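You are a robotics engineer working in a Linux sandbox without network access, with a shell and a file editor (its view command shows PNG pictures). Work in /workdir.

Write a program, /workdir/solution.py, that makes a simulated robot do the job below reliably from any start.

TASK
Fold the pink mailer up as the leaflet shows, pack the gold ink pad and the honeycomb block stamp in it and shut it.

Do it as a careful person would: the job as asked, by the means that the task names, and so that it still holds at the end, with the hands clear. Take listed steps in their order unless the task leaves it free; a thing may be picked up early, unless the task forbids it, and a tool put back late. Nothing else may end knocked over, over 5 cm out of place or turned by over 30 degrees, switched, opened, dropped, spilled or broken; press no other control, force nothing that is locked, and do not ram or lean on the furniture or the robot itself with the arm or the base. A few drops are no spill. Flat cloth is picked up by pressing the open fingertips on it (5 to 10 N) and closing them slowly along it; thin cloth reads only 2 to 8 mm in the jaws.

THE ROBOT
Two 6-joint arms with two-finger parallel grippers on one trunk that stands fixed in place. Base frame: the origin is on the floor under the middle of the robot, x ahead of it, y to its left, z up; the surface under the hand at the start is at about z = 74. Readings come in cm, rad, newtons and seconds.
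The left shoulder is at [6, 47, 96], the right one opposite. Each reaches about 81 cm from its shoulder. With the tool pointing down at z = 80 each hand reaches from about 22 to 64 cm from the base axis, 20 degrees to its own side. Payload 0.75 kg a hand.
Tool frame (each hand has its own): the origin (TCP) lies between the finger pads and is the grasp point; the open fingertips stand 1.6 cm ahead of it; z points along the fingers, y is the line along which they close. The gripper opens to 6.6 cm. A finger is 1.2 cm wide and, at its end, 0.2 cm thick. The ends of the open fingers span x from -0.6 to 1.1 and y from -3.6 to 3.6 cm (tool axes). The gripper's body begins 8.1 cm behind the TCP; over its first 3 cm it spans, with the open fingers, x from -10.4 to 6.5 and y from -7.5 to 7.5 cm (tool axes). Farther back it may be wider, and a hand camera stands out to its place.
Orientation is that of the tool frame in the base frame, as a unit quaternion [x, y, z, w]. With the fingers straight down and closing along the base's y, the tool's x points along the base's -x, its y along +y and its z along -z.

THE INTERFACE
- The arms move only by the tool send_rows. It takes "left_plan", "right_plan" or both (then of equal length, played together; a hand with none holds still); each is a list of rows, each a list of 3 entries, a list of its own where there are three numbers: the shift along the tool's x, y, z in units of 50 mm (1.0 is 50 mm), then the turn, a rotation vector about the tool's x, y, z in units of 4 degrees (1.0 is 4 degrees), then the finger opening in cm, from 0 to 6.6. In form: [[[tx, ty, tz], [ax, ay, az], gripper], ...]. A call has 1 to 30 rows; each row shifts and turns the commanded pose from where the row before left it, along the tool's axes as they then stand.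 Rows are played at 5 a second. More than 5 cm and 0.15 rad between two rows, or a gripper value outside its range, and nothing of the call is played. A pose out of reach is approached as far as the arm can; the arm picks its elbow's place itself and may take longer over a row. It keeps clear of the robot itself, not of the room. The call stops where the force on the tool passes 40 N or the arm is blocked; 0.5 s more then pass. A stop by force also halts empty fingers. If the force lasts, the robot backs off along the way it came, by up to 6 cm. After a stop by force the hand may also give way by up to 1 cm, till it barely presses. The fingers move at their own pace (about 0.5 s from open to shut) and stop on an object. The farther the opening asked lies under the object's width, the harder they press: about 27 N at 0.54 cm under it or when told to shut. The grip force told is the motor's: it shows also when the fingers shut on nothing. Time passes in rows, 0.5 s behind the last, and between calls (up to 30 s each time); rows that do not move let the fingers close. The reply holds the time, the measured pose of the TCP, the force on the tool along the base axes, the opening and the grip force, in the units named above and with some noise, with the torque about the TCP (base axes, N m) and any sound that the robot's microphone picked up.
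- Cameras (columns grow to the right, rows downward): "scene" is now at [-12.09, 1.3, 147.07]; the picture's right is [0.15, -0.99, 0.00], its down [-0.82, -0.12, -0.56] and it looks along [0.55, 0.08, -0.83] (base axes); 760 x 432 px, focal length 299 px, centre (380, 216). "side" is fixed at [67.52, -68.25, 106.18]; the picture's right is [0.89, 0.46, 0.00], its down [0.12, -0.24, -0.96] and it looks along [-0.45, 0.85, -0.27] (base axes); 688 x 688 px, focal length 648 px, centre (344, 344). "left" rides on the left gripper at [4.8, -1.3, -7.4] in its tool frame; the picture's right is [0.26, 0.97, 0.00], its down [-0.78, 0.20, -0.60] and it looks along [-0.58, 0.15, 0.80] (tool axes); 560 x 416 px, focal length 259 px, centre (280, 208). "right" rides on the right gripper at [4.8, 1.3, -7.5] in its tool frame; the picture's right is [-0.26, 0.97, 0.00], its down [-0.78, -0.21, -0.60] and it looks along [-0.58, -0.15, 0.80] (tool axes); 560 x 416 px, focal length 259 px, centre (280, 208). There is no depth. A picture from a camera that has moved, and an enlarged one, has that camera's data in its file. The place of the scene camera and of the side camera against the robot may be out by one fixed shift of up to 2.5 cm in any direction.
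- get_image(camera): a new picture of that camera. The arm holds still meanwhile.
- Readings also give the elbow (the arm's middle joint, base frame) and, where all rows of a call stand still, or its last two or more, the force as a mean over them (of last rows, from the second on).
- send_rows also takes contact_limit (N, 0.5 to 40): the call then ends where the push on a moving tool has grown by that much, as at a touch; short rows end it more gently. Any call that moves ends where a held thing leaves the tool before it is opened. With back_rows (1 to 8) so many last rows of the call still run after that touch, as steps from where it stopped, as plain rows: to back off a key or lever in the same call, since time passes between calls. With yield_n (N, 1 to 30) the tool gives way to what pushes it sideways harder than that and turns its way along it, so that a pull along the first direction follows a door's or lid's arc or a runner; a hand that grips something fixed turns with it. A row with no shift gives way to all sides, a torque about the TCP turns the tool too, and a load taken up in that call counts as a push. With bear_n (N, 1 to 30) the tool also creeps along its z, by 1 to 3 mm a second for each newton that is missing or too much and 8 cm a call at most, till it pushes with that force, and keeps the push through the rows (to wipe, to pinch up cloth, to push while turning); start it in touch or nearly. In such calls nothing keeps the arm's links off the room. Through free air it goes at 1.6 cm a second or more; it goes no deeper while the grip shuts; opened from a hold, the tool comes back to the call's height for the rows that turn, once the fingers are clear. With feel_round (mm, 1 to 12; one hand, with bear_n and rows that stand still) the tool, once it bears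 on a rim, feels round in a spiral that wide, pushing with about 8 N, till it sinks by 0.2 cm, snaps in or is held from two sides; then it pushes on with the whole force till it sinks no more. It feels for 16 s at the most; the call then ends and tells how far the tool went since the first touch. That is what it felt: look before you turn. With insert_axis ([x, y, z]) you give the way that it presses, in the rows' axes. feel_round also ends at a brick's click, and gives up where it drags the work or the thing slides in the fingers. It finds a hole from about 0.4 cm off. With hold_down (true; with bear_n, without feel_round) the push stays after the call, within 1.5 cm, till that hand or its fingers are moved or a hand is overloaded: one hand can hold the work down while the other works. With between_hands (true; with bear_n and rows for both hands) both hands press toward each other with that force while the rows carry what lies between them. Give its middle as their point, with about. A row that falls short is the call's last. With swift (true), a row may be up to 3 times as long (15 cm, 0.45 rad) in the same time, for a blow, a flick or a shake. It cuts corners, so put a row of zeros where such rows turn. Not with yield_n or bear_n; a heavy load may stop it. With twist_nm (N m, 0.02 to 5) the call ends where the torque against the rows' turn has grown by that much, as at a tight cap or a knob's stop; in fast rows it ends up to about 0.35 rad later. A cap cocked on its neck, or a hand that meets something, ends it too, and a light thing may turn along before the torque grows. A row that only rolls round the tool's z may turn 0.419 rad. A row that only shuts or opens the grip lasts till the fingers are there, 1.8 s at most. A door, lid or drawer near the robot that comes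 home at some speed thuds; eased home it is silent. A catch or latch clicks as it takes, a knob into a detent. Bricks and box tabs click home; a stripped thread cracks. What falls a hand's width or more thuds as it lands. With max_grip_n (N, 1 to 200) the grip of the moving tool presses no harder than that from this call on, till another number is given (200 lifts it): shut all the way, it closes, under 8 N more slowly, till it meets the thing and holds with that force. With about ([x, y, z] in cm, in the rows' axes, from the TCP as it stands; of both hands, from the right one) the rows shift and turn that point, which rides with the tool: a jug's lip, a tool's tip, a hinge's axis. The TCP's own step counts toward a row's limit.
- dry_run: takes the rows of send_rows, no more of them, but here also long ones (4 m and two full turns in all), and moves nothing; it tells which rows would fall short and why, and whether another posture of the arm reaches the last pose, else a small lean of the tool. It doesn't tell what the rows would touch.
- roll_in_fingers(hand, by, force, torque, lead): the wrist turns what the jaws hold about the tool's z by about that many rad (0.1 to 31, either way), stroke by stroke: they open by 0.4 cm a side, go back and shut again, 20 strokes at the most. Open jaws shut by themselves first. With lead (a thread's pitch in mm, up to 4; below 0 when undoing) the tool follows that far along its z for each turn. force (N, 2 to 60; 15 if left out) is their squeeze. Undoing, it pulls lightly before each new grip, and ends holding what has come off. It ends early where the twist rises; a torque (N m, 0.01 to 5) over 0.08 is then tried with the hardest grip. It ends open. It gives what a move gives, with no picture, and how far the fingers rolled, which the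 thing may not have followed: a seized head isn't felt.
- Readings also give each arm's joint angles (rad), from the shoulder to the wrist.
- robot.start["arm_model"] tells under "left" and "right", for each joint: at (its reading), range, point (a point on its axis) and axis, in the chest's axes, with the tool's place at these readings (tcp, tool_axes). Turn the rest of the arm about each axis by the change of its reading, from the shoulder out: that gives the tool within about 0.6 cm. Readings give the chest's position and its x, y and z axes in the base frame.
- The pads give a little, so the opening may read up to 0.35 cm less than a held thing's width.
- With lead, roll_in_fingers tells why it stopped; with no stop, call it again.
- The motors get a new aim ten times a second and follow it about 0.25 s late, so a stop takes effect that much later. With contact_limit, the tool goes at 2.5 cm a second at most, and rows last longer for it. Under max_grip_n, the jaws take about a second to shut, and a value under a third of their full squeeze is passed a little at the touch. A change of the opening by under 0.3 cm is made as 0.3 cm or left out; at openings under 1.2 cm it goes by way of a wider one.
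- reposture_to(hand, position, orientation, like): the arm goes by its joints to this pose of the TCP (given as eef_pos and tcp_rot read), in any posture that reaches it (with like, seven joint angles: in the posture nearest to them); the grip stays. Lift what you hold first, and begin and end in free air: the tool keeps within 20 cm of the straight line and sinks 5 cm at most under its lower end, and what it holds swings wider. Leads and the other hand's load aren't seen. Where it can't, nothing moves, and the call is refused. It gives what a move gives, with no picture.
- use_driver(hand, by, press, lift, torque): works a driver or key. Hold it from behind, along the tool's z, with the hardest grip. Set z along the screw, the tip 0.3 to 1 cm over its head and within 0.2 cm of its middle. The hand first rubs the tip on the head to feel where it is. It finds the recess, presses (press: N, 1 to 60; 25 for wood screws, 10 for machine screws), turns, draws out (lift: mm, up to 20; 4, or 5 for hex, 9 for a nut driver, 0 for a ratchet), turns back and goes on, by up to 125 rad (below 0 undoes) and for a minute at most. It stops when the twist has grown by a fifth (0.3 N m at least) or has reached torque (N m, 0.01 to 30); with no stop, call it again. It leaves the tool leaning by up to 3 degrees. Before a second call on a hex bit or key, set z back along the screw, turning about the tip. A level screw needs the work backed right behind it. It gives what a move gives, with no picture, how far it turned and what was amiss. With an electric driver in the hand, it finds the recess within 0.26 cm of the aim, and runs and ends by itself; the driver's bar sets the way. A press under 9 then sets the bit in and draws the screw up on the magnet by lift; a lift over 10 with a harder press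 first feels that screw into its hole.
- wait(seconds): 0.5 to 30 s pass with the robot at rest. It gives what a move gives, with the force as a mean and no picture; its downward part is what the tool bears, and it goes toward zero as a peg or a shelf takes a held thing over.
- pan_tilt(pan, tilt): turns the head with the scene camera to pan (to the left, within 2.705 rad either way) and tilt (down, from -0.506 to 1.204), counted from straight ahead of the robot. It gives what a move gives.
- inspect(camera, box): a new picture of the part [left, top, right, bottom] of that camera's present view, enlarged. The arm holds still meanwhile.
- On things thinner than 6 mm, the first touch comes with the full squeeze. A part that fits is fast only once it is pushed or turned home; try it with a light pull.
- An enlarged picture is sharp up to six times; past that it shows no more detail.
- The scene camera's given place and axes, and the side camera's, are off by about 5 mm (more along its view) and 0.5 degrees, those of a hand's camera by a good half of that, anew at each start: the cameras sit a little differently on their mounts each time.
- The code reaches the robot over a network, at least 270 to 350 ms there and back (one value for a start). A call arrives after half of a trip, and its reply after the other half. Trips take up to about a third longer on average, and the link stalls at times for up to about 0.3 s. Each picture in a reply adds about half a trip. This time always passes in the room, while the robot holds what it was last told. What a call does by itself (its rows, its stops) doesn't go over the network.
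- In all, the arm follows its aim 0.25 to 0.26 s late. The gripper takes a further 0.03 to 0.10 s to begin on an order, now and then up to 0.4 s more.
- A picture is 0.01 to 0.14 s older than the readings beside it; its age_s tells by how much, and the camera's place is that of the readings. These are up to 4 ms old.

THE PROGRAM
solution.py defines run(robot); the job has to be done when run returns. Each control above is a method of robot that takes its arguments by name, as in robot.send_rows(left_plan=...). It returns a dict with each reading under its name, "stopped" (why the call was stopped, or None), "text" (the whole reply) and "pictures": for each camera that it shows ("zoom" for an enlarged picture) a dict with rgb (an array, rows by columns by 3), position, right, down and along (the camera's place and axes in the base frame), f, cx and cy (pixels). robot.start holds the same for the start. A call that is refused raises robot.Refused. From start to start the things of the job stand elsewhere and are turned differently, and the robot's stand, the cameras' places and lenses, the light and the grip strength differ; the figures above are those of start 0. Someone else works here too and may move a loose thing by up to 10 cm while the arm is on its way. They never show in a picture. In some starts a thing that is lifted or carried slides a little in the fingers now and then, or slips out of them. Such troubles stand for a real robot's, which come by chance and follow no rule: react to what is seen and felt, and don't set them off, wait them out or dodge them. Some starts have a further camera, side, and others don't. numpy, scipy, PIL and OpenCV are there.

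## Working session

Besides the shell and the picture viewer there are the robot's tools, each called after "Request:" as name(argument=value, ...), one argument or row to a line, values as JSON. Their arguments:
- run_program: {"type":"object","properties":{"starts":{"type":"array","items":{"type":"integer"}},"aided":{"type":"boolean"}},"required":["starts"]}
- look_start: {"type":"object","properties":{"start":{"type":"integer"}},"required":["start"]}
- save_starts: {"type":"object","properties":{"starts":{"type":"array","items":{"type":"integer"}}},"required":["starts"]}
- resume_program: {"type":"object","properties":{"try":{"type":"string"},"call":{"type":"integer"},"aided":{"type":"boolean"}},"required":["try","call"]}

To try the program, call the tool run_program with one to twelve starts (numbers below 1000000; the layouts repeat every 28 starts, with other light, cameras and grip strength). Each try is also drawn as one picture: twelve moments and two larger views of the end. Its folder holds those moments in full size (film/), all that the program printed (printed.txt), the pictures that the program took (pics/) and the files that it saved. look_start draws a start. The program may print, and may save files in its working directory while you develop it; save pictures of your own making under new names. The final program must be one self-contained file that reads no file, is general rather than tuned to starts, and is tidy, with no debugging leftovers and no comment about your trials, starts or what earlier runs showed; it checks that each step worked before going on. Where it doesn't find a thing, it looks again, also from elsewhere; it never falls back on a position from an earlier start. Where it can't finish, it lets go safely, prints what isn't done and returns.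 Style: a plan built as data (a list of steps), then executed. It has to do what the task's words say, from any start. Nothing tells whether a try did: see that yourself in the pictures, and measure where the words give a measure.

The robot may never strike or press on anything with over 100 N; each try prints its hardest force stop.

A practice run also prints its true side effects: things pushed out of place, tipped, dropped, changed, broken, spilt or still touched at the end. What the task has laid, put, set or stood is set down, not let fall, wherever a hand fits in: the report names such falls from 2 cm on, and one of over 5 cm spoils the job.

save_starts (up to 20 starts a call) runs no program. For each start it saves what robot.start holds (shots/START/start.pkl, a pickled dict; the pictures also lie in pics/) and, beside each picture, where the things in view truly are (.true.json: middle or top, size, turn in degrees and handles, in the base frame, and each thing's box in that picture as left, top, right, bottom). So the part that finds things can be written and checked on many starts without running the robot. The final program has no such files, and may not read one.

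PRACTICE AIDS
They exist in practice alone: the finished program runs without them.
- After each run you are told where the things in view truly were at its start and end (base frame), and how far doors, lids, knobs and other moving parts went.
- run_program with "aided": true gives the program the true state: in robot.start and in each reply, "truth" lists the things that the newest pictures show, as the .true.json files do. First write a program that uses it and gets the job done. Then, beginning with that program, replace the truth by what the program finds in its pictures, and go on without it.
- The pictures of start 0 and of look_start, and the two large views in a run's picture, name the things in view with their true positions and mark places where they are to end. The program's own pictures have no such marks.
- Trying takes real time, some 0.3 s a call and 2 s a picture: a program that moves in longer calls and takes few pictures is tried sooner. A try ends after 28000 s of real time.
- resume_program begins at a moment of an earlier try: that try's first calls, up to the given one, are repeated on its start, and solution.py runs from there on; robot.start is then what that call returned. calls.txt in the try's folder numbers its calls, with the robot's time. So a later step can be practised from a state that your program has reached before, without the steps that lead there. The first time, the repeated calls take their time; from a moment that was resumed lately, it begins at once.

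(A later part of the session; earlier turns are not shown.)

```bash
cd /workdir/dev; cat p2_vision.py
```

```text
# ---------------------------------------------------------------- the mailer's shape
# Its frame: origin under the middle of the bottom panel, x toward the right side wall, y toward the lid.

CARD = 0.3
HALF_LENGTH, HALF_WIDTH, HEIGHT = 9.32, 5.9, 6.1      # between creases
EAR_X, EAR_END = 9.0, 14.4
TOP_X, INNER_X, SIDE_END = 15.43, 16.11, 21.97
WING_X, WING_END = 8.2, 13.35
LID_Y, TUCK_Y, TUCK_END = 12.0, 23.46, 28.75


def mirrored(half):
    """A polygon from its right half."""
    return np.array(list(half) + [(-x, y) for x, y in half[::-1] if x], float)


FRONT_EDGE = [(0, -10.87), (0.54, -11.01), (0.94, -11.41), (1.08, -11.95), (EAR_X, -11.95)]
EAR_EDGE = [(EAR_X, 6.1), (14.1, 6.15), (EAR_END, 6.45), (EAR_END, 10.25), (12.0, 11.55), (EAR_X, 11.8)]
WING_EDGE = [(WING_X, 12.25), (9.35, 12.6), (10.75, 13.5), (12.15, 15.25), (WING_END, 17.3), (WING_END, 21.1),
             (WING_X, 22.9)]
TUCK_EDGE = [(7.75, TUCK_Y), (7.75, 27.0), (7.3, 28.2), (6.1, TUCK_END)]
SIDE_EDGE = [(15.42, 6.02), (15.42, 5.67), (16.1, 5.67), (SIDE_END, 5.38)]
OUTLINE = mirrored(FRONT_EDGE + [(x, -y) for x, y in EAR_EDGE[:0:-1]] + [(x, -y) for x, y in SIDE_EDGE]
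                   + SIDE_EDGE[::-1] + EAR_EDGE[1:] + WING_EDGE + [(WING_X, TUCK_Y)] + TUCK_EDGE)
SLOTS = [np.array([(-0.22, -1.22), (-0.22, 1.22), (0.22, 1.22), (0.22, -1.22)]) + (x, y)
         for x in (-8.68, 8.68) for y in (-3.12, 3.12)]


def flap_table():
    """For each flap: its parent, a point of its crease, the crease's direction, and its outline when flat."""
    def band(half, near, far):
        return [(-half, near), (half, near), (half, far), (-half, far)]

    table = {"back": (None, (0, HALF_WIDTH), (1, 0), band(EAR_X, HALF_WIDTH, LID_Y)),
             "front": (None, (0, -HALF_WIDTH), (-1, 0), mirrored(FRONT_EDGE + [(EAR_X, -HALF_WIDTH)])),
             "lid": ("back", (0, LID_Y), (1, 0), band(WING_X, LID_Y, TUCK_Y)),
             "tuck": ("lid", (0, TUCK_Y), (1, 0), mirrored(TUCK_EDGE))}
    for side in (-1, 1):
        for name, parent, x, outline in [
                ("back ear", "back", EAR_X, EAR_EDGE),
                ("front ear", "front", EAR_X, [(x, -y) for x, y in EAR_EDGE]),
                ("wing", "lid", WING_X, WING_EDGE),
                ("outer", None, HALF_LENGTH, [point[::-1] for point in band(6.02, HALF_LENGTH, TOP_X)]),
                ("top", ("outer", side), TOP_X, [point[::-1] for point in band(5.67, TOP_X, INNER_X)]),
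                ("inner", ("top", side), INNER_X, [(INNER_X, -5.67), (SIDE_END, -5.38), (SIDE_END, 5.38),
                                                   (INNER_X, 5.67)])]:
            table[name, side] = (parent, (side * x, 0), (0, -side), np.array(outline) * (side, 1))
    return table


FLAPS = flap_table()
BOTTOM = np.array([(-1, -1), (1, -1), (1, 1), (-1, 1)]) * (HALF_LENGTH, HALF_WIDTH)


def hinged(folds):
    """For each flap the turn and shift that take it from flat to its place, with creases folded by these degrees."""
    places = {None: (np.eye(3), np.zeros(3))}
    for name, (parent, point, direction, _) in FLAPS.items():
        axes, shift = places[parent]
        point = np.r_[point, CARD / 2]
        rotation = turn(np.r_[direction, 0] * np.radians(folds.get(name, 0)))
        places[name] = (axes @ rotation, axes @ (point - rotation @ point) + shift)
    return places


def panels(folds):
    """The corners of every panel (None: the bottom) in the mailer's frame."""
    return {name: lifted(FLAPS[name][3] if name else BOTTOM, CARD / 2) @ axes.T + shift
            for name, (axes, shift) in hinged(folds).items()}


def rim_points(polygons, spacing):
    """Points along anticlockwise polygons, and the outward direction at each."""
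    points, outward = [], []
    for polygon in polygons:
        for a, b in zip(polygon, np.roll(polygon, -1, 0)):
            length = np.linalg.norm(b - a)
            count = int((length - 0.2) / spacing)
            for part in (np.arange(count) + 0.5) / max(count, 1):
                points.append(a + part * (b - a))
                outward.append(np.array([b[1] - a[1], a[0] - b[0]]) / length)
    return np.array(points), np.array(outward)


def lifted(points, height):
    return np.c_[points, np.full(len(points), height)]


RIM, RIM_OUTWARD = rim_points([OUTLINE] + SLOTS, 0.4)
FIELD = np.mgrid[-26:26:0.9, -16:33:0.9].reshape(2, -1).T
FIELD_DEPTH = np.array([cv2.pointPolygonTest(OUTLINE.astype(np.float32), tuple(p), True) for p in FIELD])
FIELD, FIELD_SIDE = FIELD[np.abs(FIELD_DEPTH) < 4], np.sign(FIELD_DEPTH[np.abs(FIELD_DEPTH) < 4])


# ---------------------------------------------------------------- pictures

class Camera(namedtuple("Camera", "position axes f centre")):
    """A pinhole camera; the columns of `axes` are the picture's right, down and along."""

    @classmethod
    def of(cls, picture):
        axes = np.array([picture["right"], picture["down"], picture["along"]], float).T
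        return cls(np.array(picture["position"], float), axes, picture["f"], np.array([picture["cx"], picture["cy"]]))

    def project(self, points):
        local = (points - self.position) @ self.axes
        return self.centre + self.f * local[..., :2] / np.maximum(local[..., 2:], 1e-3)

    def on_level(self, pixels, height):
        """The points at a height that show at these pixels."""
        rays = (np.asarray(pixels, float) - self.centre) / self.f @ self.axes[:, :2].T + self.axes[:, 2]
        return self.position + rays * (height - self.position[2]) / rays[..., 2:]

    def moved(self, change, pivot):
        """Shifted by change[:3] and turned by change[3:] about a pivot."""
        rotation = turn(change[3:])
        return self._replace(position=rotation @ (self.position - pivot) + pivot + change[:3],
                             axes=rotation @ self.axes)


class Colours:
    """Where a picture shows pink card and where the wooden table."""

    def __init__(self, rgb):
        self.rgb = rgb
        smooth = cv2.GaussianBlur(rgb.astype(np.float32), (0, 0), 0.8) + 4
        red, blue = np.log(smooth[..., 0] / smooth[..., 1]), np.log(smooth[..., 2] / smooth[..., 1])
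        self.light = smooth.mean(-1)
        self.pink = (red + blue > 0.2) & (red > 0.18) & (self.light > 45)
        self.wood = (red + blue < 0.05) & (red - blue > 0.25) & (self.light > 40)
        self.pinkness = smooth @ np.float32([1, -2, 1])

    def within(self, pixels, margin):
        return ((pixels > margin) & (pixels < np.array(self.rgb.shape[1::-1]) - margin)).all(-1)


def sample(image, pixels):
    return map_coordinates(image.astype(np.float32, copy=False), [pixels[..., 1] - 0.5, pixels[..., 0] - 0.5], order=1)


# Points of the blank's rim (its frame), where each was seen, and the direction across the rim in the picture.
Sighting = namedtuple("Sighting", "points pixels across")


def sight_rim(colours, camera, frame, reach):
    """Find the flat blank's rim within `reach` pixels of where the camera should show it."""
    def shown(points):
        return camera.project(frame.world(lifted(points, CARD)))

    expected = shown(RIM)
    along = shown(RIM + 0.05 * RIM_OUTWARD[:, ::-1] * [-1, 1]) - expected
    across = along[:, ::-1] * [1, -1] / (np.linalg.norm(along, axis=1)[:, None] + 1e-9)
    across *= np.sign((across * (shown(RIM + 0.05 * RIM_OUTWARD) - expected)).sum(1))[:, None]
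    steps = np.arange(-reach - 5, reach + 5.01, 0.5)
    lines = expected[:, None] + across[:, None] * steps[:, None]
    pink, wood, level = (sample(image, lines) for image in (colours.pink, colours.wood, colours.pinkness))
    found = np.full(len(RIM), np.nan)
    for i in np.flatnonzero(colours.within(expected, 4)):
        ends = [j for j in np.flatnonzero((pink[i, :-1] >= 0.5) & (pink[i, 1:] < 0.5))
                if 8 <= j < len(steps) - 10 and pink[i, j - 4:j].min() > 0.5 and wood[i, j + 1:j + 16].max() > 0.5]
        if ends:
            j = min(ends, key=lambda end: abs(steps[end]))
            half = (level[i, j - 7:j - 3].mean() + level[i, j + 3:j + 7].mean()) / 2
            for k in range(j - 5, j + 5):
                if level[i, k] >= half > level[i, k + 1]:
                    found[i] = steps[k] + 0.5 * (level[i, k] - half) / (level[i, k] - level[i, k + 1])
                    break
    seen = ~np.isnan(found)
    return Sighting(lifted(RIM[seen], CARD), expected[seen] + across[seen] * found[seen, None], across[seen])


def misfit(sighting, camera, frame):
    return ((camera.project(frame.world(sighting.points)) - sighting.pixels) * sighting.across).sum(1)


def match_blank(colours, camera, frame, pivot, doubt):
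    """The sighting of the flat blank by a camera whose place is in doubt by so much (3 shifts, 3 turns)."""
    votes = cv2.GaussianBlur(colours.pink.astype(np.float32) - colours.wood, (0, 0), 2)
    field = frame.world(lifted(FIELD, CARD))

    def conflict(guess):
        pixels = camera.moved(guess * doubt, pivot).project(field)
        agreement = sample(votes, pixels) * FIELD_SIDE
        return np.maximum(-agreement, 0).sum() - 0.03 * np.maximum(agreement, 0).sum() + 0.5 * guess @ guess

    guesses = sorted(np.random.default_rng(0).normal(size=(200, 6)), key=conflict)[:2] + [np.zeros(6)]
    guess = min((minimize(conflict, g, method="Powell", options={"xtol": 0.02, "ftol": 1e-3}) for g in guesses),
                key=lambda result: result.fun).x
    for reach in (14, 8, 4, 3):
        sighting = sight_rim(colours, camera.moved(guess * doubt, pivot), frame, reach)
        if len(sighting.points) < 60:
            return None
        fit = least_squares(lambda g: np.r_[misfit(sighting, camera.moved(g * doubt, pivot), frame), 0.3 * g],
                            guess, loss="soft_l1" if reach > 4 else "cauchy", f_scale=max(0.5, reach / 6))
        guess = fit.x
    return sighting if np.median(np.abs(fit.fun[:-6])) < 0.8 else None


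def search_blank(colours, camera):
    """Roughly where the flat blank lies, with its lid away from the robot, or None."""
    cells = np.mgrid[-5:95:0.5, -60:60:0.5].transpose(1, 2, 0)
    pixels = camera.project(np.concatenate([cells, np.full(cells.shape[:2] + (1,), TABLE)], -1))
    votes = sample(colours.pink.astype(np.float32) - colours.wood, pixels)
    best = (0, None)
    for yaw in np.arange(-165, -14, 3):
        shape = np.zeros((130, 130), np.float32)
        corners = (OUTLINE @ about("z", yaw)[:2, :2].T * 2 + 65)[:, ::-1]
        cv2.fillPoly(shape, [np.round(corners).astype(np.int32)], 1)
        scores = cv2.matchTemplate(votes, 2 * shape - cv2.dilate(shape, np.ones((9, 9))), cv2.TM_CCORR)
        row, column = np.unravel_index(scores.argmax(), scores.shape)
        if scores.max() / shape.sum() > best[0]:
            best = (scores.max() / shape.sum(), Frame(*cells[row + 65, column + 65], yaw))
    return best[1] if best[0] > 0.6 else None


# ---------------------------------------------------------------- calibration

# A picture of the flat blank: by which arm's camera (None: the scene camera), at which joint readings, the camera
# as it was told, what it showed, and the number of the place where the blank lay.
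View = namedtuple("View", "arm angles camera sighting place")


def hand_camera(arm, angles, told, offset, mount):
    """Where a hand's camera truly is."""
    read_tcp, read_axes, _ = arm.forward(angles)
    tcp, axes, _ = arm.forward(angles + offset)
    return told._replace(position=tcp + axes @ (read_axes.T @ (told.position - read_tcp) + mount[:3]),
                         axes=axes @ turn(mount[3:]) @ read_axes.T @ told.axes)


def calibrate(arms, views, places):
    """Set the arms' joint offsets and camera mounts; give the scene camera's error and the blank's places."""
    doubt = np.r_[np.tile(np.r_[np.radians([1.5, 0.7, 0.7, 3, 2, 3]), [0.3] * 3, [0.005] * 3], 2),
                  [1.5] * 3, [0.009] * 3, np.tile([3, 3, 5], len(places))]

    def unpack(guess):
        values = guess * doubt
        return (dict(zip(arms, values[:24].reshape(2, 2, 6))), values[24:30],
                [Frame(*(change + place)) for change, place in zip(values[30:].reshape(-1, 3), places)])

    def misfits(guess):
        errors, scene, frames = unpack(guess)
        cameras = [hand_camera(v.arm, v.angles, v.camera, *errors[v.arm]) if v.arm
                   else v.camera.moved(scene, v.camera.position) for v in views]
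        return np.concatenate([misfit(v.sighting, camera, frames[v.place])[::2] for v, camera in zip(views, cameras)]
                              + [1.5 * guess])

    fit = least_squares(misfits, np.zeros(len(doubt)), loss="soft_l1", max_nfev=25, ftol=1e-4)
    errors, scene, frames = unpack(fit.x)
    for arm in arms:
        arm.target = arm.target + errors[arm][0] - arm.offset
        arm.offset, arm.mount = errors[arm]
    return scene, frames, np.median(np.abs(fit.fun))
```

```bash
cd /workdir/dev; cat p3_job.py; cat hooks.py; cat build.sh; cat x2.py
```

```text
# ---------------------------------------------------------------- the job

HEAD_TILT = 0.95
FLAT_PLACE = Frame(26.0, 0.0, -90.0)      # the flat blank lies clear of the leaflet here
WORK_PLACE = Frame(37.0, 0.0, -90.0)      # with its lid up it stands clear of the robot's deck here
ROOM = Frame(0.0, 0.0, 0.0)

# Looks at the blank for the calibration, as the right hand takes them:
# azimuth, tilt and roll of the tool, the point looked at (mailer's frame) and the TCP's height over it.
CALIBRATION_LOOKS = [(60, 10, 0, (3, 5), 22), (90, 35, 0, (2, 4), 11), (90, 30, -90, (6, 10), 13),
                     (30, 20, 0, (4, 10), 13), (90, 30, 90, (6, 2), 14), (125, 25, 0, (4, 6), 14),
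                     (90, 10, 150, (12, 5), 15), (80, 10, -130, (12, 5), 15)]


class Job:
    def __init__(self, robot):
        self.robot = robot
        self.rig = Rig(robot)
        self.overview = None              # the scene camera, not enlarged
        self.scene_error = np.zeros(6)
        self.frame = None                 # where the mailer is
        self.views, self.places = [], []

    # ------------------------------------------------ moving

    def at(self, side, x, y, z, azimuth, tilt, roll=0.0, opening=0.0, finger=0, push=(0, 0, 0)):
        """A goal in the mailer's frame, given for its right side and mirrored for the left."""
        axes = pointing(azimuth if side > 0 else 180 - azimuth, tilt, side * roll)
        return goal(self.frame, (side * x, y, z), axes, opening, side * finger, np.multiply(push, (side, 1, 1)))

    def rise(self, arms, height):
        paths = {}
        for arm in arms:
            aim = arm.aim()
            paths[arm] = [aim._replace(position=aim.position + UP * max(0, TABLE + height - aim.position[2]),
                                       push=np.zeros(3))]
        self.rig.move(paths, 12)

    def park(self, arms=None, height=14):
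        arms = arms or self.rig.arms
        self.rise(arms, height)
        self.rig.swing({arm: goal(ROOM, (30, -arm.side * 38, 22), pointing(arm.side * 60, 10), arm.opening)
                        for arm in arms})

    # ------------------------------------------------ looking

    def scene(self, corners):
        """An enlarged scene picture that holds these points: its colours and the camera as told."""
        pixels = self.overview.moved(self.scene_error, self.overview.position).project(corners)
        size = 2 * self.overview.centre
        middle = (pixels.min(0) + pixels.max(0)) / 2
        half = min((np.ptp(pixels, axis=0) / size).max(), 1) * size / 2
        middle = np.clip(middle, half, size - half)
        box = [int(v) for v in np.r_[middle - half, middle + half]]
        picture = self.robot.inspect(camera="scene", box=box)["pictures"]["zoom"]
        return Colours(picture["rgb"]), Camera.of(picture)

    def find_blank(self):
        """Find the flat blank with the scene camera and keep the view for the calibration."""
        colours, told = self.scene(ROOM.world([(15, -45, 0), (15, 45, 0), (70, 0, 0)]))
        frame = search_blank(colours, told.moved(self.scene_error, told.position))
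        if frame is None:
            raise Failed("the flat mailer is not to be seen")
        colours, told = self.scene(frame.world(lifted(OUTLINE * 1.15, 0)))
        sighting = match_blank(colours, told.moved(self.scene_error, told.position), frame, frame.world((0, 0, 0)),
                               np.array([1, 1, 1.5, 0.01, 0.01, 0.04]))
        if sighting is None:
            raise Failed("the mailer's outline is not clear")
        self.places.append(frame)
        self.views.append(View(None, None, told, sighting, len(self.places) - 1))
        self.refit()

    def refit(self):
        self.scene_error, self.places, self.rest = calibrate(self.rig.arms, self.views, self.places)
        self.frame = self.places[-1]

    def look_by_hand(self, arm, looks):
        for azimuth, tilt, roll, point, height in looks:
            axes = pointing(arm.side * azimuth, tilt, arm.side * roll)
            sight = axes @ [-0.35, 0, 0.93]
            position = self.frame.world((arm.side * point[0], point[1], 0)) + sight * height / sight[2]
            position[0] = np.clip(position[0], 27, 46)
            while arm.posture(Goal(position, axes, OPEN, np.zeros(3))) is None and arm.side * position[1] > -30:
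                position[1] -= 2 * arm.side
            self.rig.swing({arm: Goal(position, axes, OPEN, np.zeros(3))})
            self.rig.pause()
            picture = self.robot.get_image(camera=arm.name)["pictures"][arm.name]
            told = Camera.of(picture)
            sighting = match_blank(Colours(picture["rgb"]), hand_camera(arm, arm.angles, told, arm.offset, arm.mount),
                                   self.frame, arm.pose()[0], np.array([1.5, 1.5, 0.7, 0.05, 0.05, 0.05]))
            if sighting is not None:
                self.views.append(View(arm, arm.angles, told, sighting, len(self.places) - 1))
        self.park([arm])
        self.refit()

    # ------------------------------------------------ steps

    def get_ready(self):
        self.park()
        self.robot.pan_tilt(pan=0.0, tilt=HEAD_TILT)
        self.overview = Camera.of(self.robot.get_image(camera="scene")["pictures"]["scene"])

    def calibrate_hands(self):
        self.find_blank()
        for arm in self.rig.arms:
            self.look_by_hand(arm, CALIBRATION_LOOKS)

    def slide(self, spots, places, force=7):
        """Press both hands on the mailer and slide it through places."""
        def hands(frame, z, push):
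            return {arm: goal(frame, (arm.side * spots[0], spots[1], z), frame.axes.T @ pointing(arm.side * 70, 30),
                              push=(0, 0, -push)) for arm in self.rig.arms}

        start = self.frame
        self.rig.swing(hands(start, 10, 0))
        stages = [hands(start, 2, 0), hands(start, 0.6, 0), hands(start, 0.6, force)]
        for place in places:
            stages += [hands(Frame(*(np.array(start) + part * np.subtract(place, start))), 0.6, force)
                       for part in (0.25, 0.5, 0.75, 1)]
            start = place
        stages += [hands(start, 0.6, 0), hands(start, 3, 0)]
        self.rig.move({arm: [stage[arm] for stage in stages] for arm in self.rig.arms}, 5)
        self.frame = start
        self.park()

    def square_blank(self):
        self.slide((12, 9), [self.frame._replace(x=min(self.frame.x, FLAT_PLACE.x + 2)), FLAT_PLACE])
        self.find_blank()

    def go(self, side, goals, speed=5):
        self.rig.move({self.rig.arm(side): goals}, speed)

    def hold(self, side, x, y, azimuth, tilt, roll=0.0, opening=0.0, force=18):
        """Press the mailer's bottom onto the table."""
        def spot(z, push=0):
            return self.at(side, x, y, z, azimuth, tilt, roll, opening, push=(0, 0, -push))

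        self.rig.swing({self.rig.arm(side): spot(12)})
        self.go(side, [spot(2), spot(CARD + 0.6 * np.sin(np.radians(tilt)), force)], 8)

    def pry(self, side, y, edge, crease, degrees):
        """Catch a flat flap's edge with one fingertip and carry it up, so that it stays a little raised."""
        def tip(x, z):
            return self.at(side, x, y, z, 180, 8, 90, 5, -1)

        self.rig.swing({self.rig.arm(side): tip(edge + 2, 8)})
        self.go(side, [tip(edge + 1.4, 2), tip(edge + 0.9, -0.25)], 6)
        self.go(side, [tip(edge - 1, -0.25)], 2)
        self.go(side, [tip(edge - 1, 0.9)], 1)
        arc = [np.add(polar(edge - crease - 1, angle), (crease, 0.4)) for angle in np.linspace(20, degrees, 4)]
        self.go(side, [tip(*point) for point in arc], 3)
        self.go(side, [tip(edge + 2, arc[-1][1])], 8)

    def wall_finger(self, end, x, angle, force=0.0):
        """The right hand with a finger behind the front (-1) or back (+1) wall, and one before it."""
        y, z = polar(5.0, angle)
        roll = 90 - end * np.interp(angle, (20, 90, 145), (0, 90, 110))
        push = polar(force, angle + 90)
        return self.at(1, x, end * (HALF_WIDTH + y), z + np.interp(angle, (0, 15, 90), (0.15, 0.4, 0.2)), 180,
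                       np.interp(end * angle, (20, 70), (45, 52)), roll, 4.5, -1, (0, end * push[0], push[1]))

    def sweep_wall(self, end, first, last):
        self.rig.swing({self.rig.right: self.wall_finger(end, 17, max(first, 30))})
        self.go(1, [self.wall_finger(end, 16.5, first), self.wall_finger(end, 11, first)], 7)
        self.go(1, [self.wall_finger(end, 8.0, first)], 3)
        self.go(1, [self.wall_finger(end, 8.0, angle, 2.5 + 0.055 * angle) for angle in np.linspace(first, last, 12)], 4)
        back = 0.5 * last - 12
        self.go(1, [self.wall_finger(end, 8.2, angle) for angle in np.linspace(last, back, 4)]
                + [self.wall_finger(end, 17, back)], 7)


# ---------------------------------------------------------------- dev hooks
import pickle, base64, zlib, traceback
np.set_printoptions(precision=2, suppress=True, linewidth=200)
SHORT={'front wall':'F','back wall':'B','lid':'lid','tuck flap':'tuck'}
for _s in ('left','right'):
    for _k,_v in {'front ear':'fe','back ear':'be','outer wall':'out','wall top':'top','inner wall':'in','lid wing':'wing'}.items(): SHORT[_s+' '+_k]=_s[0].upper()+_v
class Spy:
    def __init__(s,robot,calls): s._r=robot; s.start=robot.start; s.Refused=robot.Refused; s.calls=calls; s.last=robot.start; s.truth={}; s.log=[]; s.note(robot.start); s.job=None
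    def note(s,r):
        s.fresh=set()
        for t in r.get('truth') or []: s.truth[t['name']]=t; s.fresh.add(t['name'])
    def __getattr__(s,n):
        f=getattr(s._r,n)
        def call(**k):
            r=f(**k); s.calls+=1; s.note(r); s.last=r
            if n=='send_rows':
                known=('t:','chest','head','stops so')+tuple(h+k for h in ('left_','right_') for k in ('eef','tcp','wrist','gripper','joint','elbow'))+('left joints allow','right joints allow')
                extra=[l for l in r['text'].split('\n') if not l.startswith(known)]
                if extra: print('  [%d]'%s.calls,' / '.join(extra)[:300])
                s.log.append({a.name:(a.command,a.target.copy(),a.offset.copy(),a.lead.copy(),a.push.copy(),r[a.name+'_joint angles'],r[a.name+'_wrist_force'],r[a.name+'_wrist_torque']) for a in s.job.rig.arms})
            return r
        return call
def tframe(j):
    T=j.robot.truth; m=T['pink mailer']; yaw=m['yaw']
    ps={'left outer wall':(-9.32,0),'right outer wall':(9.32,0),'front wall':(0,-5.9),'back wall':(0,5.9)}
    A=[(ps[k],T['pink mailer '+k]['pivot'][:2]) for k in ps if 'pink mailer '+k in j.robot.fresh]+[((0,0),m['centre'][:2])]
    a=np.array([x[0] for x in A],float); b=np.array([x[1] for x in A])
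    if len(A)>2:
        a0,b0=a-a.mean(0),b-b.mean(0); y=np.degrees(np.arctan2((a0[:,0]*b0[:,1]-a0[:,1]*b0[:,0]).sum(),(a0*b0).sum())); yaw=np.clip(y,yaw-.5,yaw+.5)
    return Frame(*(b-a@about('z',yaw)[:2,:2].T).mean(0),yaw)
def tie(j): j.tied=np.subtract(j.frame,tframe(j))
def sync(j): j.frame=Frame(*(np.add(tframe(j),j.tied)))
def ang(j,k): return next(j.robot.truth['pink mailer '+n]['now'] for n,v in SHORT.items() if v==k)
def st(j,tag='',arms=(),finger=0):
    R=j.robot; m=R.truth.get('pink mailer')
    h=' '.join('%s%s=%d'%(SHORT[n[12:]],'' if n in R.fresh else '?',round(t['now'])) for n,t in sorted(R.truth.items()) if 'now' in t and n[12:] in SHORT and abs(t['now'])>=1.5)
    s=' '.join('%s%s e%s F%s w%.2f'%(a.name[0],np.round(j.frame.local(a.fingertip(finger*a.side)),1),np.round(j.frame.axes.T@(a.pose()[0]-a.aim().position),1),np.round(j.frame.axes.T@a.force).astype(int),a.width) for a in arms)
    print('%d %s |'%(R.calls,tag),h,'|',m and (m['centre'],m['yaw'],m['tilt']),s)
def snap(j,q=(0,0,4),half=16,cam='scene'):
    c=j.overview if cam=='scene' else j.side_cam; p=j.frame.world(q); u,v=c.project(p); hw=half*c.f/((p-c.position)@c.axes[:,2]); W,H=2*c.centre; hh=hw*H/W
    j.robot.inspect(camera=cam,box=[max(0,int(u-hw)),max(0,int(v-hh)),min(int(W),int(u+hw)),min(int(H),int(v+hh))])
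class P_(pickle.Pickler):
    def persistent_id(s,o): return 'robot' if isinstance(o,Spy) else None
    def reducer_override(s,o):
        return NotImplemented
def plain(o,arms):
    if isinstance(o,Arm): return ('@arm',o.name)
    if isinstance(o,tuple) and hasattr(o,'_fields'): return ('@nt',type(o).__name__,[plain(x,arms) for x in o])
    if isinstance(o,list): return [plain(x,arms) for x in o]
    if isinstance(o,dict): return {k:plain(x,arms) for k,x in o.items()}
    return o
def unplain(o,j):
    if isinstance(o,tuple) and len(o) and isinstance(o[0],str):
        if o[0]=='@arm': return getattr(j.rig,o[1])
        if o[0]=='@nt': return globals()[o[1]](*[unplain(x,j) for x in o[2]])
    if isinstance(o,list): return [unplain(x,j) for x in o]
    if isinstance(o,dict): return {k:unplain(x,j) for k,x in o.items()}
    return o
def save(j,name):
    d=dict(calls=j.robot.calls,truth=j.robot.truth,start={k:v for k,v in j.robot.start.items() if k not in('pictures','truth')},
           job=plain({k:v for k,v in vars(j).items() if k not in('robot','rig')},None),arms=[dict(vars(a)) for a in j.rig.arms])
    pickle.dump(d,open('st_%s.pkl'%name,'wb')); print('SAVED',name,'call',j.robot.calls)
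def begin(robot):
    d=pickle.loads(zlib.decompress(base64.b64decode(STATE))) if STATE else None
    R=Spy(robot,d['calls'] if d else 0)
    if d: R.start=d['start']; R.truth={**d['truth'],**R.truth}
    j=Job(R); R.job=j
    if d:
        for a,v in zip(j.rig.arms,d['arms']): vars(a).update(v)
        vars(j).update(unplain(d['job'],j))
    elif 'side' in robot.start['pictures']: j.side_cam=Camera.of(robot.start['pictures']['side'])
    return j
def run(robot):
    j=begin(robot)
    try: experiment(j)
    except Exception: print(traceback.format_exc()[-900:])
    pickle.dump(j.robot.log,open('log.pkl','wb'))
def step(j,arm,goals,tag,speed=5,finger=0,**k):
    for i,g in enumerate(goals):
        j.rig.move({arm:[g]},speed,**k); st(j,'%s.%d'%(tag,i),[arm],finger)
def hold(j,s,x,y,az,tilt,roll=0,force=12,opening=0):
    a=j.rig.arm(s); j.rig.swing({a:j.at(s,x,y,12,az,tilt,roll,opening)})
    j.rig.move({a:[j.at(s,x,y,2,az,tilt,roll,opening),j.at(s,x,y,0.4+0.6*np.sin(np.radians(tilt))*(roll==0),az,tilt,roll,opening,push=(0,0,-force))]},6); st(j,'hold',[a])
def both(j,q,half):
    snap(j,q,half); snap(j,q,half,'side')
def verbose(j,finger=0):
    mv=j.rig.move
    def move(paths,*a,**k):
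        import sys
        f=sys._getframe(1)
        if f.f_code.co_name=='go': f=f.f_back
        try: mv(paths,*a,**k)
        finally: st(j,f.f_code.co_name,list(paths),j.finger)
    j.rig.move=move; j.finger=finger
#!/bin/bash
# build.sh experiment.py [state.pkl]
cd /workdir/dev
cat p[0-9]_*.py hooks.py $1 > ../solution.py
if [ -n "$2" ]; then python3 -c "
import zlib,base64,pickle,sys
b=open('/workdir/runs/$2','rb').read(); print('STATE=%r'%base64.b64encode(zlib.compress(b)).decode()); print('resume at call',pickle.loads(b)['calls'],file=sys.stderr)" >> ../solution.py; else echo "STATE=None" >> ../solution.py; fi
python3 -m py_compile ../solution.py
def experiment(j):
    R=j.rig.right; L=j.rig.left; verbose(j,-1)
    j.hold(-1,0,-1,180,12,-90); sync(j)
    j.pry(1,8.6,EAR_END,EAR_X,50); sync(j)
    j.sweep_wall(1,0,105); both(j,(0,4,8),20)
    j.park([R]); sync(j); f=j.frame
    G=[]
    for p in (.25,.5,.75,1):
        j.frame=Frame(*(np.array(f)+p*np.subtract(WORK_PLACE._replace(x=37.7,y=1),f))); G.append(j.at(-1,0,-1,.4,180,12,-90,push=(0,4,-10)))
    j.go(-1,G,4); j.rise([L],12); sync(j); save(j,'slid')
    j.hold(-1,0,-1.5,125,45,180); sync(j)
    j.sweep_wall(1,30,145); both(j,(0,4,8),20)
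    j.park([R]); j.rise([L],12); sync(j); save(j,'back')
    j.hold(-1,1,1,180,12,-90); sync(j)
    j.pry(1,-8.6,EAR_END,EAR_X,50); sync(j)
    j.sweep_wall(-1,0,145); both(j,(0,4,8),20)
    j.park(); sync(j); save(j,'walls'); both(j,(0,4,8),20)
```

```bash
cd /workdir; cat dev/x3.py; cat dev/clear.py; cat dev/c1.py; ls runs; ls runs/019_start3 runs/019_start3/pics; cat runs/019_start3/printed.txt
```

```text
def experiment(j):
    R=j.rig.right; out=[]; print(np.degrees(R.limits).T)
    v=j.side_cam.axes[:,2]; az=np.degrees(np.arctan2(v[1],v[0]))
    for roll,o in ((0,0),(0,6.6),(90,6.6),(90,0)):
        ax=pointing(az,0,roll)
        j.rig.swing({R:goal(ROOM,(42,-22,20),ax,o)}); j.rig.pause(1.5)
        c=j.side_cam; p=R.pose()[0]+UP*9; u,w=c.project(p); hw=16*c.f/((p-c.position)@c.axes[:,2])
        pic=j.robot.inspect(camera='side',box=[max(0,int(u-hw)),max(0,int(w-hw)),min(688,int(u+hw)),min(688,int(w+hw))])['pictures']['zoom']
        cam=Camera.of(pic); im=pic['rgb'].copy(); im=np.clip(255*(im/255.)**0.5,0,255).astype(np.uint8); P,A=R.pose(); tip=P+A[:,2]*TIP
        e=A[:,1] if roll==0 else A[:,0]
        for k in range(-12,13,2):
            a,b=cam.project(tip+e*k).astype(int),cam.project(tip+e*k-A[:,2]*24).astype(int); cv2.line(im,tuple(map(int,a)),tuple(map(int,b)),(255,255*(k%10!=0),0),1)
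            cv2.putText(im,str(k),(int(a[0])-8,int(a[1])+16),0,.45,(255,0,0))
        for k in range(0,25,2):
            a,b=cam.project(tip-e*12-A[:,2]*k).astype(int),cam.project(tip+e*12-A[:,2]*k).astype(int); cv2.line(im,tuple(map(int,a)),tuple(map(int,b)),(255,255*(k%10!=0),0),1)
        out.append(im)
    cv2.imwrite('grip.png',np.vstack([np.hstack([cv2.resize(i,(600,600)) for i in out[k:k+2]]) for k in (0,2)])[...,::-1])
import pickle,numpy as np
for f in ('p1_motion.py','p2_vision.py','p3_job.py'): exec(open('/workdir/dev/'+f).read())
np.set_printoptions(precision=1,suppress=True,linewidth=200)
class FakeRobot: start=pickle.load(open('/workdir/shots/3/start.pkl','rb'))
j=Job(FakeRobot); j.frame=WORK_PLACE
def box(x0,x1,y0,y1,h0,h1):
    g=np.stack(np.meshgrid(*[np.linspace(a,b,max(2,int(abs(b-a)/.6)+1)) for a,b in ((x0,x1),(y0,y1),(h0,h1))]),-1).reshape(-1,3); return g
def hand(o,side):
    P={}
    for f in (-1,1):
        pts=[]
        for h in np.arange(0,9.1,.3):
            hh=min(h,6.3); pts.append(box(-.6-.29*hh,.6+.29*hh,f*(o/2+max(0,hh-2)*.13),f*(o/2+.2+.36*hh),h,h))
        P['f%+d'%f]=np.vstack(pts)
    P['rail']=box(-2,2,-7.5,7.5,9.1,12); P['cam']=box(2,6.3,side*1.3-1,side*1.3+1,9.1,11.4)
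    P['dummy']=np.vstack([box(-4,-7,-1.5,1.5,13,15.5),box(-7,-10,-2.5,2.5,12,15.5),box(-9,-11.5,-2.5,2.5,11.3,14)]); P['wrist']=box(-4,2,-3,3,12,24)
    return {k:v*[1,1,-1]+[0,0,TIP] for k,v in P.items()}
def cloud(g,side): return {k:j.frame.local(v@g.axes.T+g.position) for k,v in hand(g.opening,side).items()}
def check(tag,goals,folds,lim=1.0):
    from scipy.spatial import cKDTree
    pl=hinged(folds); out=[]; C={s:cloud(g,s) for s,g in goals.items()}
    for s,g in goals.items():
        q=j.rig.arm(s).posture(g); out.append('%s q=%s'%('LR'[s>0],None if q is None else np.round(np.degrees(q)).astype(int)))
        for k,p in C[s].items():
            if p[:,2].min()<lim and k[0]!='f': out.append('%s/table %.1f'%(k,p[:,2].min()))
            w=j.frame.world(p); d=np.hypot(np.maximum(w[:,0]-18,0),np.maximum(w[:,2]-83.3,0)).min()
            if d<lim+.5: out.append('%s/deck %.1f'%(k,d))
            for n,(A,t) in pl.items():
                if n is None: continue
                l=(p-t)@A; near=l[np.abs(l[:,2]-.15)<lim+.2]; poly=np.float32(FLAPS[n][3])
                if len(near):
                    d=np.array([np.hypot(max(0,-cv2.pointPolygonTest(poly,(float(x),float(y)),True)),z-.15) for x,y,z in near])-.15
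                    if d.min()<lim:
                        ins=np.array([cv2.pointPolygonTest(poly,(float(x),float(y)),False)>0 for x,y,z in near]); z=near[ins,2]-.15
                        thru=len(z) and z.min()<-.3 and z.max()>.3
                        out.append('%s/%s %s'%(k,n if isinstance(n,str) else n[0]+'LR'[n[1]>0],'THRU' if thru else '%.1f'%d.min()))
    if len(C)==2:
        d=cKDTree(np.vstack(list(C[1].values()))).query(np.vstack(list(C[-1].values())))[0].min()
        out.append('hands %.1f'%d)
    print(tag,'|',', '.join(out))
exec(open('clear.py').read())
for az,t in((90,45),(105,45),(120,45),(105,40)):
  H=j.at(-1,0,-1,.9,az,t,180)
  for a in (110,130): check('b %d %d'%(a,az),{-1:H,1:j.wall_finger(1,8.2,a)},{'back':a,('back ear',1):20},.6)
003_start26
004_start26
005_start26
006_start26
007_start26
008_start14
008_start26
008_start6
009_start3
010_start3
011_start3
012_start3
013_start3
014_start3
015_start3
016_start3
017_start3
018_start3
019_start3
runs/019_start3:
calls.txt
film
film.png
log.pkl
pics
printed.txt
solution.py
st_back.pkl
st_slid.pkl
st_walls.pkl

runs/019_start3/pics:
091_zoom.json
091_zoom.png
109_zoom.json
109_zoom.png
110_zoom.json
110_zoom.png
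124_zoom.json
124_zoom.png
126_zoom.json
126_zoom.png
146_zoom.json
146_zoom.png
147_zoom.json
147_zoom.png
150_zoom.json
150_zoom.png
151_zoom.json
151_zoom.png
  [70] left joints allow a turn about the tool's z of: [0.873, -5.236]
  [71] left hand out of reach, approached as far as the arm can: row 11 (row 11: the arm would meet the robot's body; short by 0.5 cm and 0.0 rad) / left joints allow a turn about the tool's z of: [0.0, -1.047]
71 hold |  | ([26.7, 1.0, 74.1], -96.0, 0) l[-0.5 -1.4  0.4] e[-0.5 -0.4  0. ] F[-4 -1 27] w0.00
  [72] right joints allow a turn about the tool's z of: [2.094, -3.84]
  [73] right joints allow a turn about the tool's z of: [2.094, -3.84]
73 pry |  | ([26.7, 1.0, 74.1], -96.0, 0) r[15.3  8.8  0. ] e[-0.   0.2  0.3] F[ 6 -3  6] w5.02
  [74] right joints allow a turn about the tool's z of: [2.094, -3.84]
74 pry |  | ([26.7, 1.0, 74.1], -96.0, 0) r[14.3  8.9 -0. ] e[0.9 0.3 0.2] F[15 -6  7] w5.09
  [75] right joints allow a turn about the tool's z of: [2.094, -3.84]
75 pry | Rbe=4 | ([26.7, 1.0, 74.1], -96.0, 0) r[14.4  8.9  0.4] e[ 0.9  0.3 -0.5] F[ 3  1 -5] w5.09
  [76] right joints allow a turn about the tool's z of: [2.094, -3.84]
76 pry | Rbe=38 | ([26.8, 1.0, 74.1], -95.0, 0) r[13.3  8.9  3.3] e[ 1.3  0.4 -0.6] F[10 -4  1] w5.11
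  [77] right joints allow a turn about the tool's z of: [2.094, -3.84]
77 pry | Rbe=14 | ([26.8, 1.0, 74.1], -95.0, 0) r[16.4  8.4  3.5] e[-0.  -0.1 -0.2] F[-7  3 -4] w4.99
  [78] right joints allow a turn about the tool's z of: [4.189, -1.92]
  [79] right joints allow a turn about the tool's z of: [3.84, -2.269]
79 sweep_wall | Rbe=29 | ([26.8, 1.0, 74.1], -95.0, 0) r[11.  11.1  0.3] e[0.  0.2 0.2] F[ 5 -5  3] w4.51
  [80] right joints allow a turn about the tool's z of: [3.665, -2.269]
80 sweep_wall | Rbe=45 | ([26.8, 1.0, 74.1], -95.0, 0) r[ 9.1 11.4  0.1] e[ 1.   0.6 -0. ] F[16 -8  9] w4.56
  [81] right joints allow a turn about the tool's z of: [3.84, -0.175]
81 sweep_wall | B=93 lid=-2 Rbe=41 Rwing=-12 | ([26.8, 1.0, 74.1], -95.0, 0) r[9.5 5.7 4.5] e[ 1.4  1.  -0.5] F[7 8 1] w4.56
  [82] right joints allow a turn about the tool's z of: [4.538, -1.571]
82 sweep_wall | B=40 lid?=-2 Rbe=21 | ([26.9, 1.0, 74.1], -95.0, 0) r[17.1  9.5  3.7] e[ 0.1 -0.2  0.1] F[-4  4 -5] w4.49
  [85] right joints allow a turn about the tool's z of: [4.014, -1.92]
85 rise | B=40 lid?=-2 Rbe=21 | ([26.9, 1.0, 74.1], -95.0, 0) r[17.   9.9 11.6] e[0.  0.2 0.1] F[-1  0 -5] w4.49
  [86] right joints allow a turn about the tool's z of: [3.84, -2.094]
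  [87] left joints allow a turn about the tool's z of: [0.698, -5.236]
87 experiment | B=34 Rbe=21 | ([36.8, -0.3, 74.1], -92.0, 0) l[ 0.4 -1.6  0.4] e[ 0.4 -0.6 -0. ] F[-6 -8 10] w0.00
  [88] left joints allow a turn about the tool's z of: [0.698, -5.236]
88 rise | B=34 Rbe=21 | ([36.9, -0.1, 74.1], -92.0, 0) l[-0.1 -0.5 10.2] e[-0.1  0.5 -0.2] F[ 0  1 -4] w0.00
SAVED slid call 88
  [89] left joints allow a turn about the tool's z of: [1.396, -4.712]
  [90] left joints allow a turn about the tool's z of: [2.094, -0.524]
90 hold | B=34 Rbe=21 | ([36.9, -0.1, 74.1], -92.0, 0) l[ 0.1 -1.9  0.6] e[ 0.1 -0.4 -0.1] F[-7 -4 20] w0.00
  [91] right joints allow a turn about the tool's z of: [3.84, -2.269]
  [92] right joints allow a turn about the tool's z of: [3.665, -2.269]
92 sweep_wall | B=34 Rbe=23 | ([37.0, -0.1, 74.1], -92.0, 0) r[11.1 10.3  3. ] e[0.1 0.1 0.1] F[ 4 -6  2] w4.49
  [93] right joints allow a turn about the tool's z of: [3.491, -2.443]
93 sweep_wall | B=39 Rbe=34 | ([37.0, -0.1, 74.1], -92.0, 0) r[ 8.5 10.5  2.8] e[ 0.5  0.3 -0.1] F[ 6 -6  2] w4.51
  [94] right joints allow a turn about the tool's z of: [5.934, -0.175]
94 sweep_wall | B=97 Rbe=22 | ([36.7, -0.3, 74.2], -94.0, 0) r[9.4 5.  4.4] e[1.3 3.  1.2] F[-1 16 16] w4.75
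  [95] right joints allow a turn about the tool's z of: [4.712, -1.396]
95 sweep_wall | B=48 Rbe=21 | ([36.8, -0.2, 74.1], -93.0, 0) r[17.   8.1  4.2] e[-0.  -0.3 -0.4] F[-4  5 -5] w4.49
  [98] right joints allow a turn about the tool's z of: [4.363, -1.571]
98 rise | B=48 Rbe=21 | ([36.8, -0.2, 74.1], -93.0, 0) r[17.   8.3 11.7] e[-0.  -0.1 -0.2] F[-1  0 -4] w4.49
  [99] right joints allow a turn about the tool's z of: [3.84, -2.094]
  [100] left joints allow a turn about the tool's z of: [1.396, -4.538]
100 rise | B=46 Rbe=21 | ([36.5, 0.3, 74.2], -93.0, 0) l[ 0.1 -1.3 11.1] e[0.2 0.2 0.2] F[ 0 -1 -4] w0.00
SAVED back call 100
  [101] left joints allow a turn about the tool's z of: [0.698, -5.236]
  [102] left joints allow a turn about the tool's z of: [0.698, -5.411]
102 hold | B=46 Rbe=21 | ([36.5, 0.3, 74.1], -93.0, 0) l[-1.3  0.7  0.4] e[-0.3 -0.3  0. ] F[-2 -2 23] w0.00
  [103] right joints allow a turn about the tool's z of: [2.094, -4.014]
  [104] right joints allow a turn about the tool's z of: [2.094, -4.014]
104 pry | B=46 Rbe=21 | ([36.5, 0.3, 74.1], -93.0, 0) r[15.3 -8.5 -0. ] e[-0.   0.1  0.2] F[ 7 -4  5] w5.02
  [105] right joints allow a turn about the tool's z of: [2.094, -4.014]
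105 pry | B=46 Rbe=21 | ([36.5, 0.3, 74.1], -93.0, 0) r[14.5 -8.4 -0. ] e[1.  0.2 0.2] F[16 -6 14] w5.14
  [106] right joints allow a turn about the tool's z of: [2.094, -4.014]
106 pry | B=46 Rbe=21 Rfe=2 | ([36.5, 0.3, 74.1], -93.0, 0) r[14.5 -8.4  0.2] e[ 1.   0.2 -0.8] F[ 4  1 -6] w5.06
  [107] right joints allow a turn about the tool's z of: [1.92, -4.014]
107 pry | B=46 Rbe=21 Rfe=40 | ([36.5, 0.3, 74.1], -93.0, 0) r[13.3 -8.3  3.4] e[ 1.3  0.3 -0.4] F[10 -2  2] w5.11
  [108] right joints allow a turn about the tool's z of: [2.094, -4.014]
108 pry | B=46 Rbe=21 Rfe=15 | ([36.5, 0.3, 74.1], -93.0, 0) r[16.3 -8.5  3.8] e[-0.1  0.1 -0. ] F[-6  2 -3] w4.99
  [109] right joints allow a turn about the tool's z of: [1.745, -2.094]
  [110] right joints allow a turn about the tool's z of: [0.698, -1.047]
110 sweep_wall | B=46 Rbe=21 Rfe=29 | ([36.5, 0.3, 74.1], -93.0, 0) r[ 11.2 -10.4   0.5] e[0.2 0.5 0.3] F[ 6 -3  3] w4.51
  [111] right joints allow a turn about the tool's z of: [0.873, -1.047]
111 sweep_wall | B=46 F=3 Rbe=21 Rfe=40 | ([36.5, 0.3, 74.1], -93.0, 0) r[  9.1 -10.4   0.1] e[ 1.   0.6 -0.1] F[19 -7 12] w4.54
  [112] right joints allow a turn about the tool's z of: [1.745, -4.189]
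112 sweep_wall | B=46 F=143 Lfe=-15 Rbe=21 Rfe=-16 | ([36.7, 0.3, 74.1], -92.0, 0) r[ 8.3 -1.3  3.3] e[0.4 0.5 0.3] F[ 10 -11  17] w4.61
  [113] right joints allow a turn about the tool's z of: [3.142, -2.967]
113 sweep_wall | B=46 F=75 Lfe=-6 Rbe=21 Rfe=-2 | ([36.7, 0.3, 74.1], -92.0, 0) r[17.1 -8.3  4.8] e[0.2 0.1 0.1] F[-3  4 -5] w4.49
  [116] left joints allow a turn about the tool's z of: [0.698, -5.236] / right joints allow a turn about the tool's z of: [2.618, -3.491]
116 rise | B=46 F=75 Lfe=-6 Rbe=21 Rfe=-2 | ([36.6, 0.8, 74.1], -92.0, 0) l[-1.2  1.3 12. ] e[-0.2  0.3 -0.4] F[ 0  1 -4] w0.00 r[17.2 -8.1 12.1] e[0.3 0.2 0.2] F[ 0  0 -5] w4.49
  [117] left joints allow a turn about the tool's z of: [2.094, -3.84] / right joints allow a turn about the tool's z of: [3.84, -2.094]
SAVED walls call 117
```

View /workdir/start0/pics/000_scene.png

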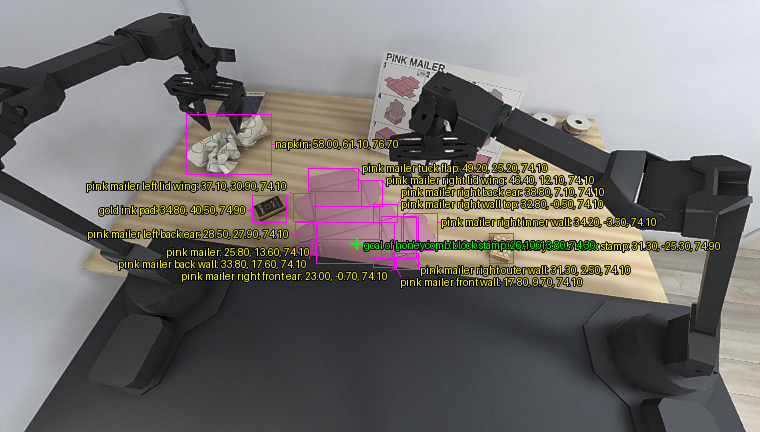

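```bash
cd /workdir; python3 dev/mont.py dev/m1.png 2 700 runs/019_start3/pics/109_zoom.png runs/019_start3/pics/110_zoom.png runs/019_start3/pics/150_zoom.png runs/019_start3/pics/151_zoom.png; cat dev/mont.py
```

```text
import sys,glob
from PIL import Image,ImageDraw
# usage: mont.py out cols width files...
out,cols,w=sys.argv[1],int(sys.argv[2]),int(sys.argv[3]); fs=sys.argv[4:]
ims=[Image.open(f).convert('RGB') for f in fs]
ims=[i.resize((w,int(i.height*w/i.width)),Image.LANCZOS) for i in ims]
rows=[ims[k:k+cols] for k in range(0,len(ims),cols)]
W=Image.new('RGB',(w*cols,sum(max(i.height for i in r) for r in rows)))
y=0;n=0
for r in rows:
    for k,i in enumerate(r):
        W.paste(i,(k*w,y)); ImageDraw.Draw(W).text((k*w+3,y+3),fs[n].split('/')[-1][:-4],fill=(255,255,0)); n+=1
    y+=max(i.height for i in r)
W.save(out)
```

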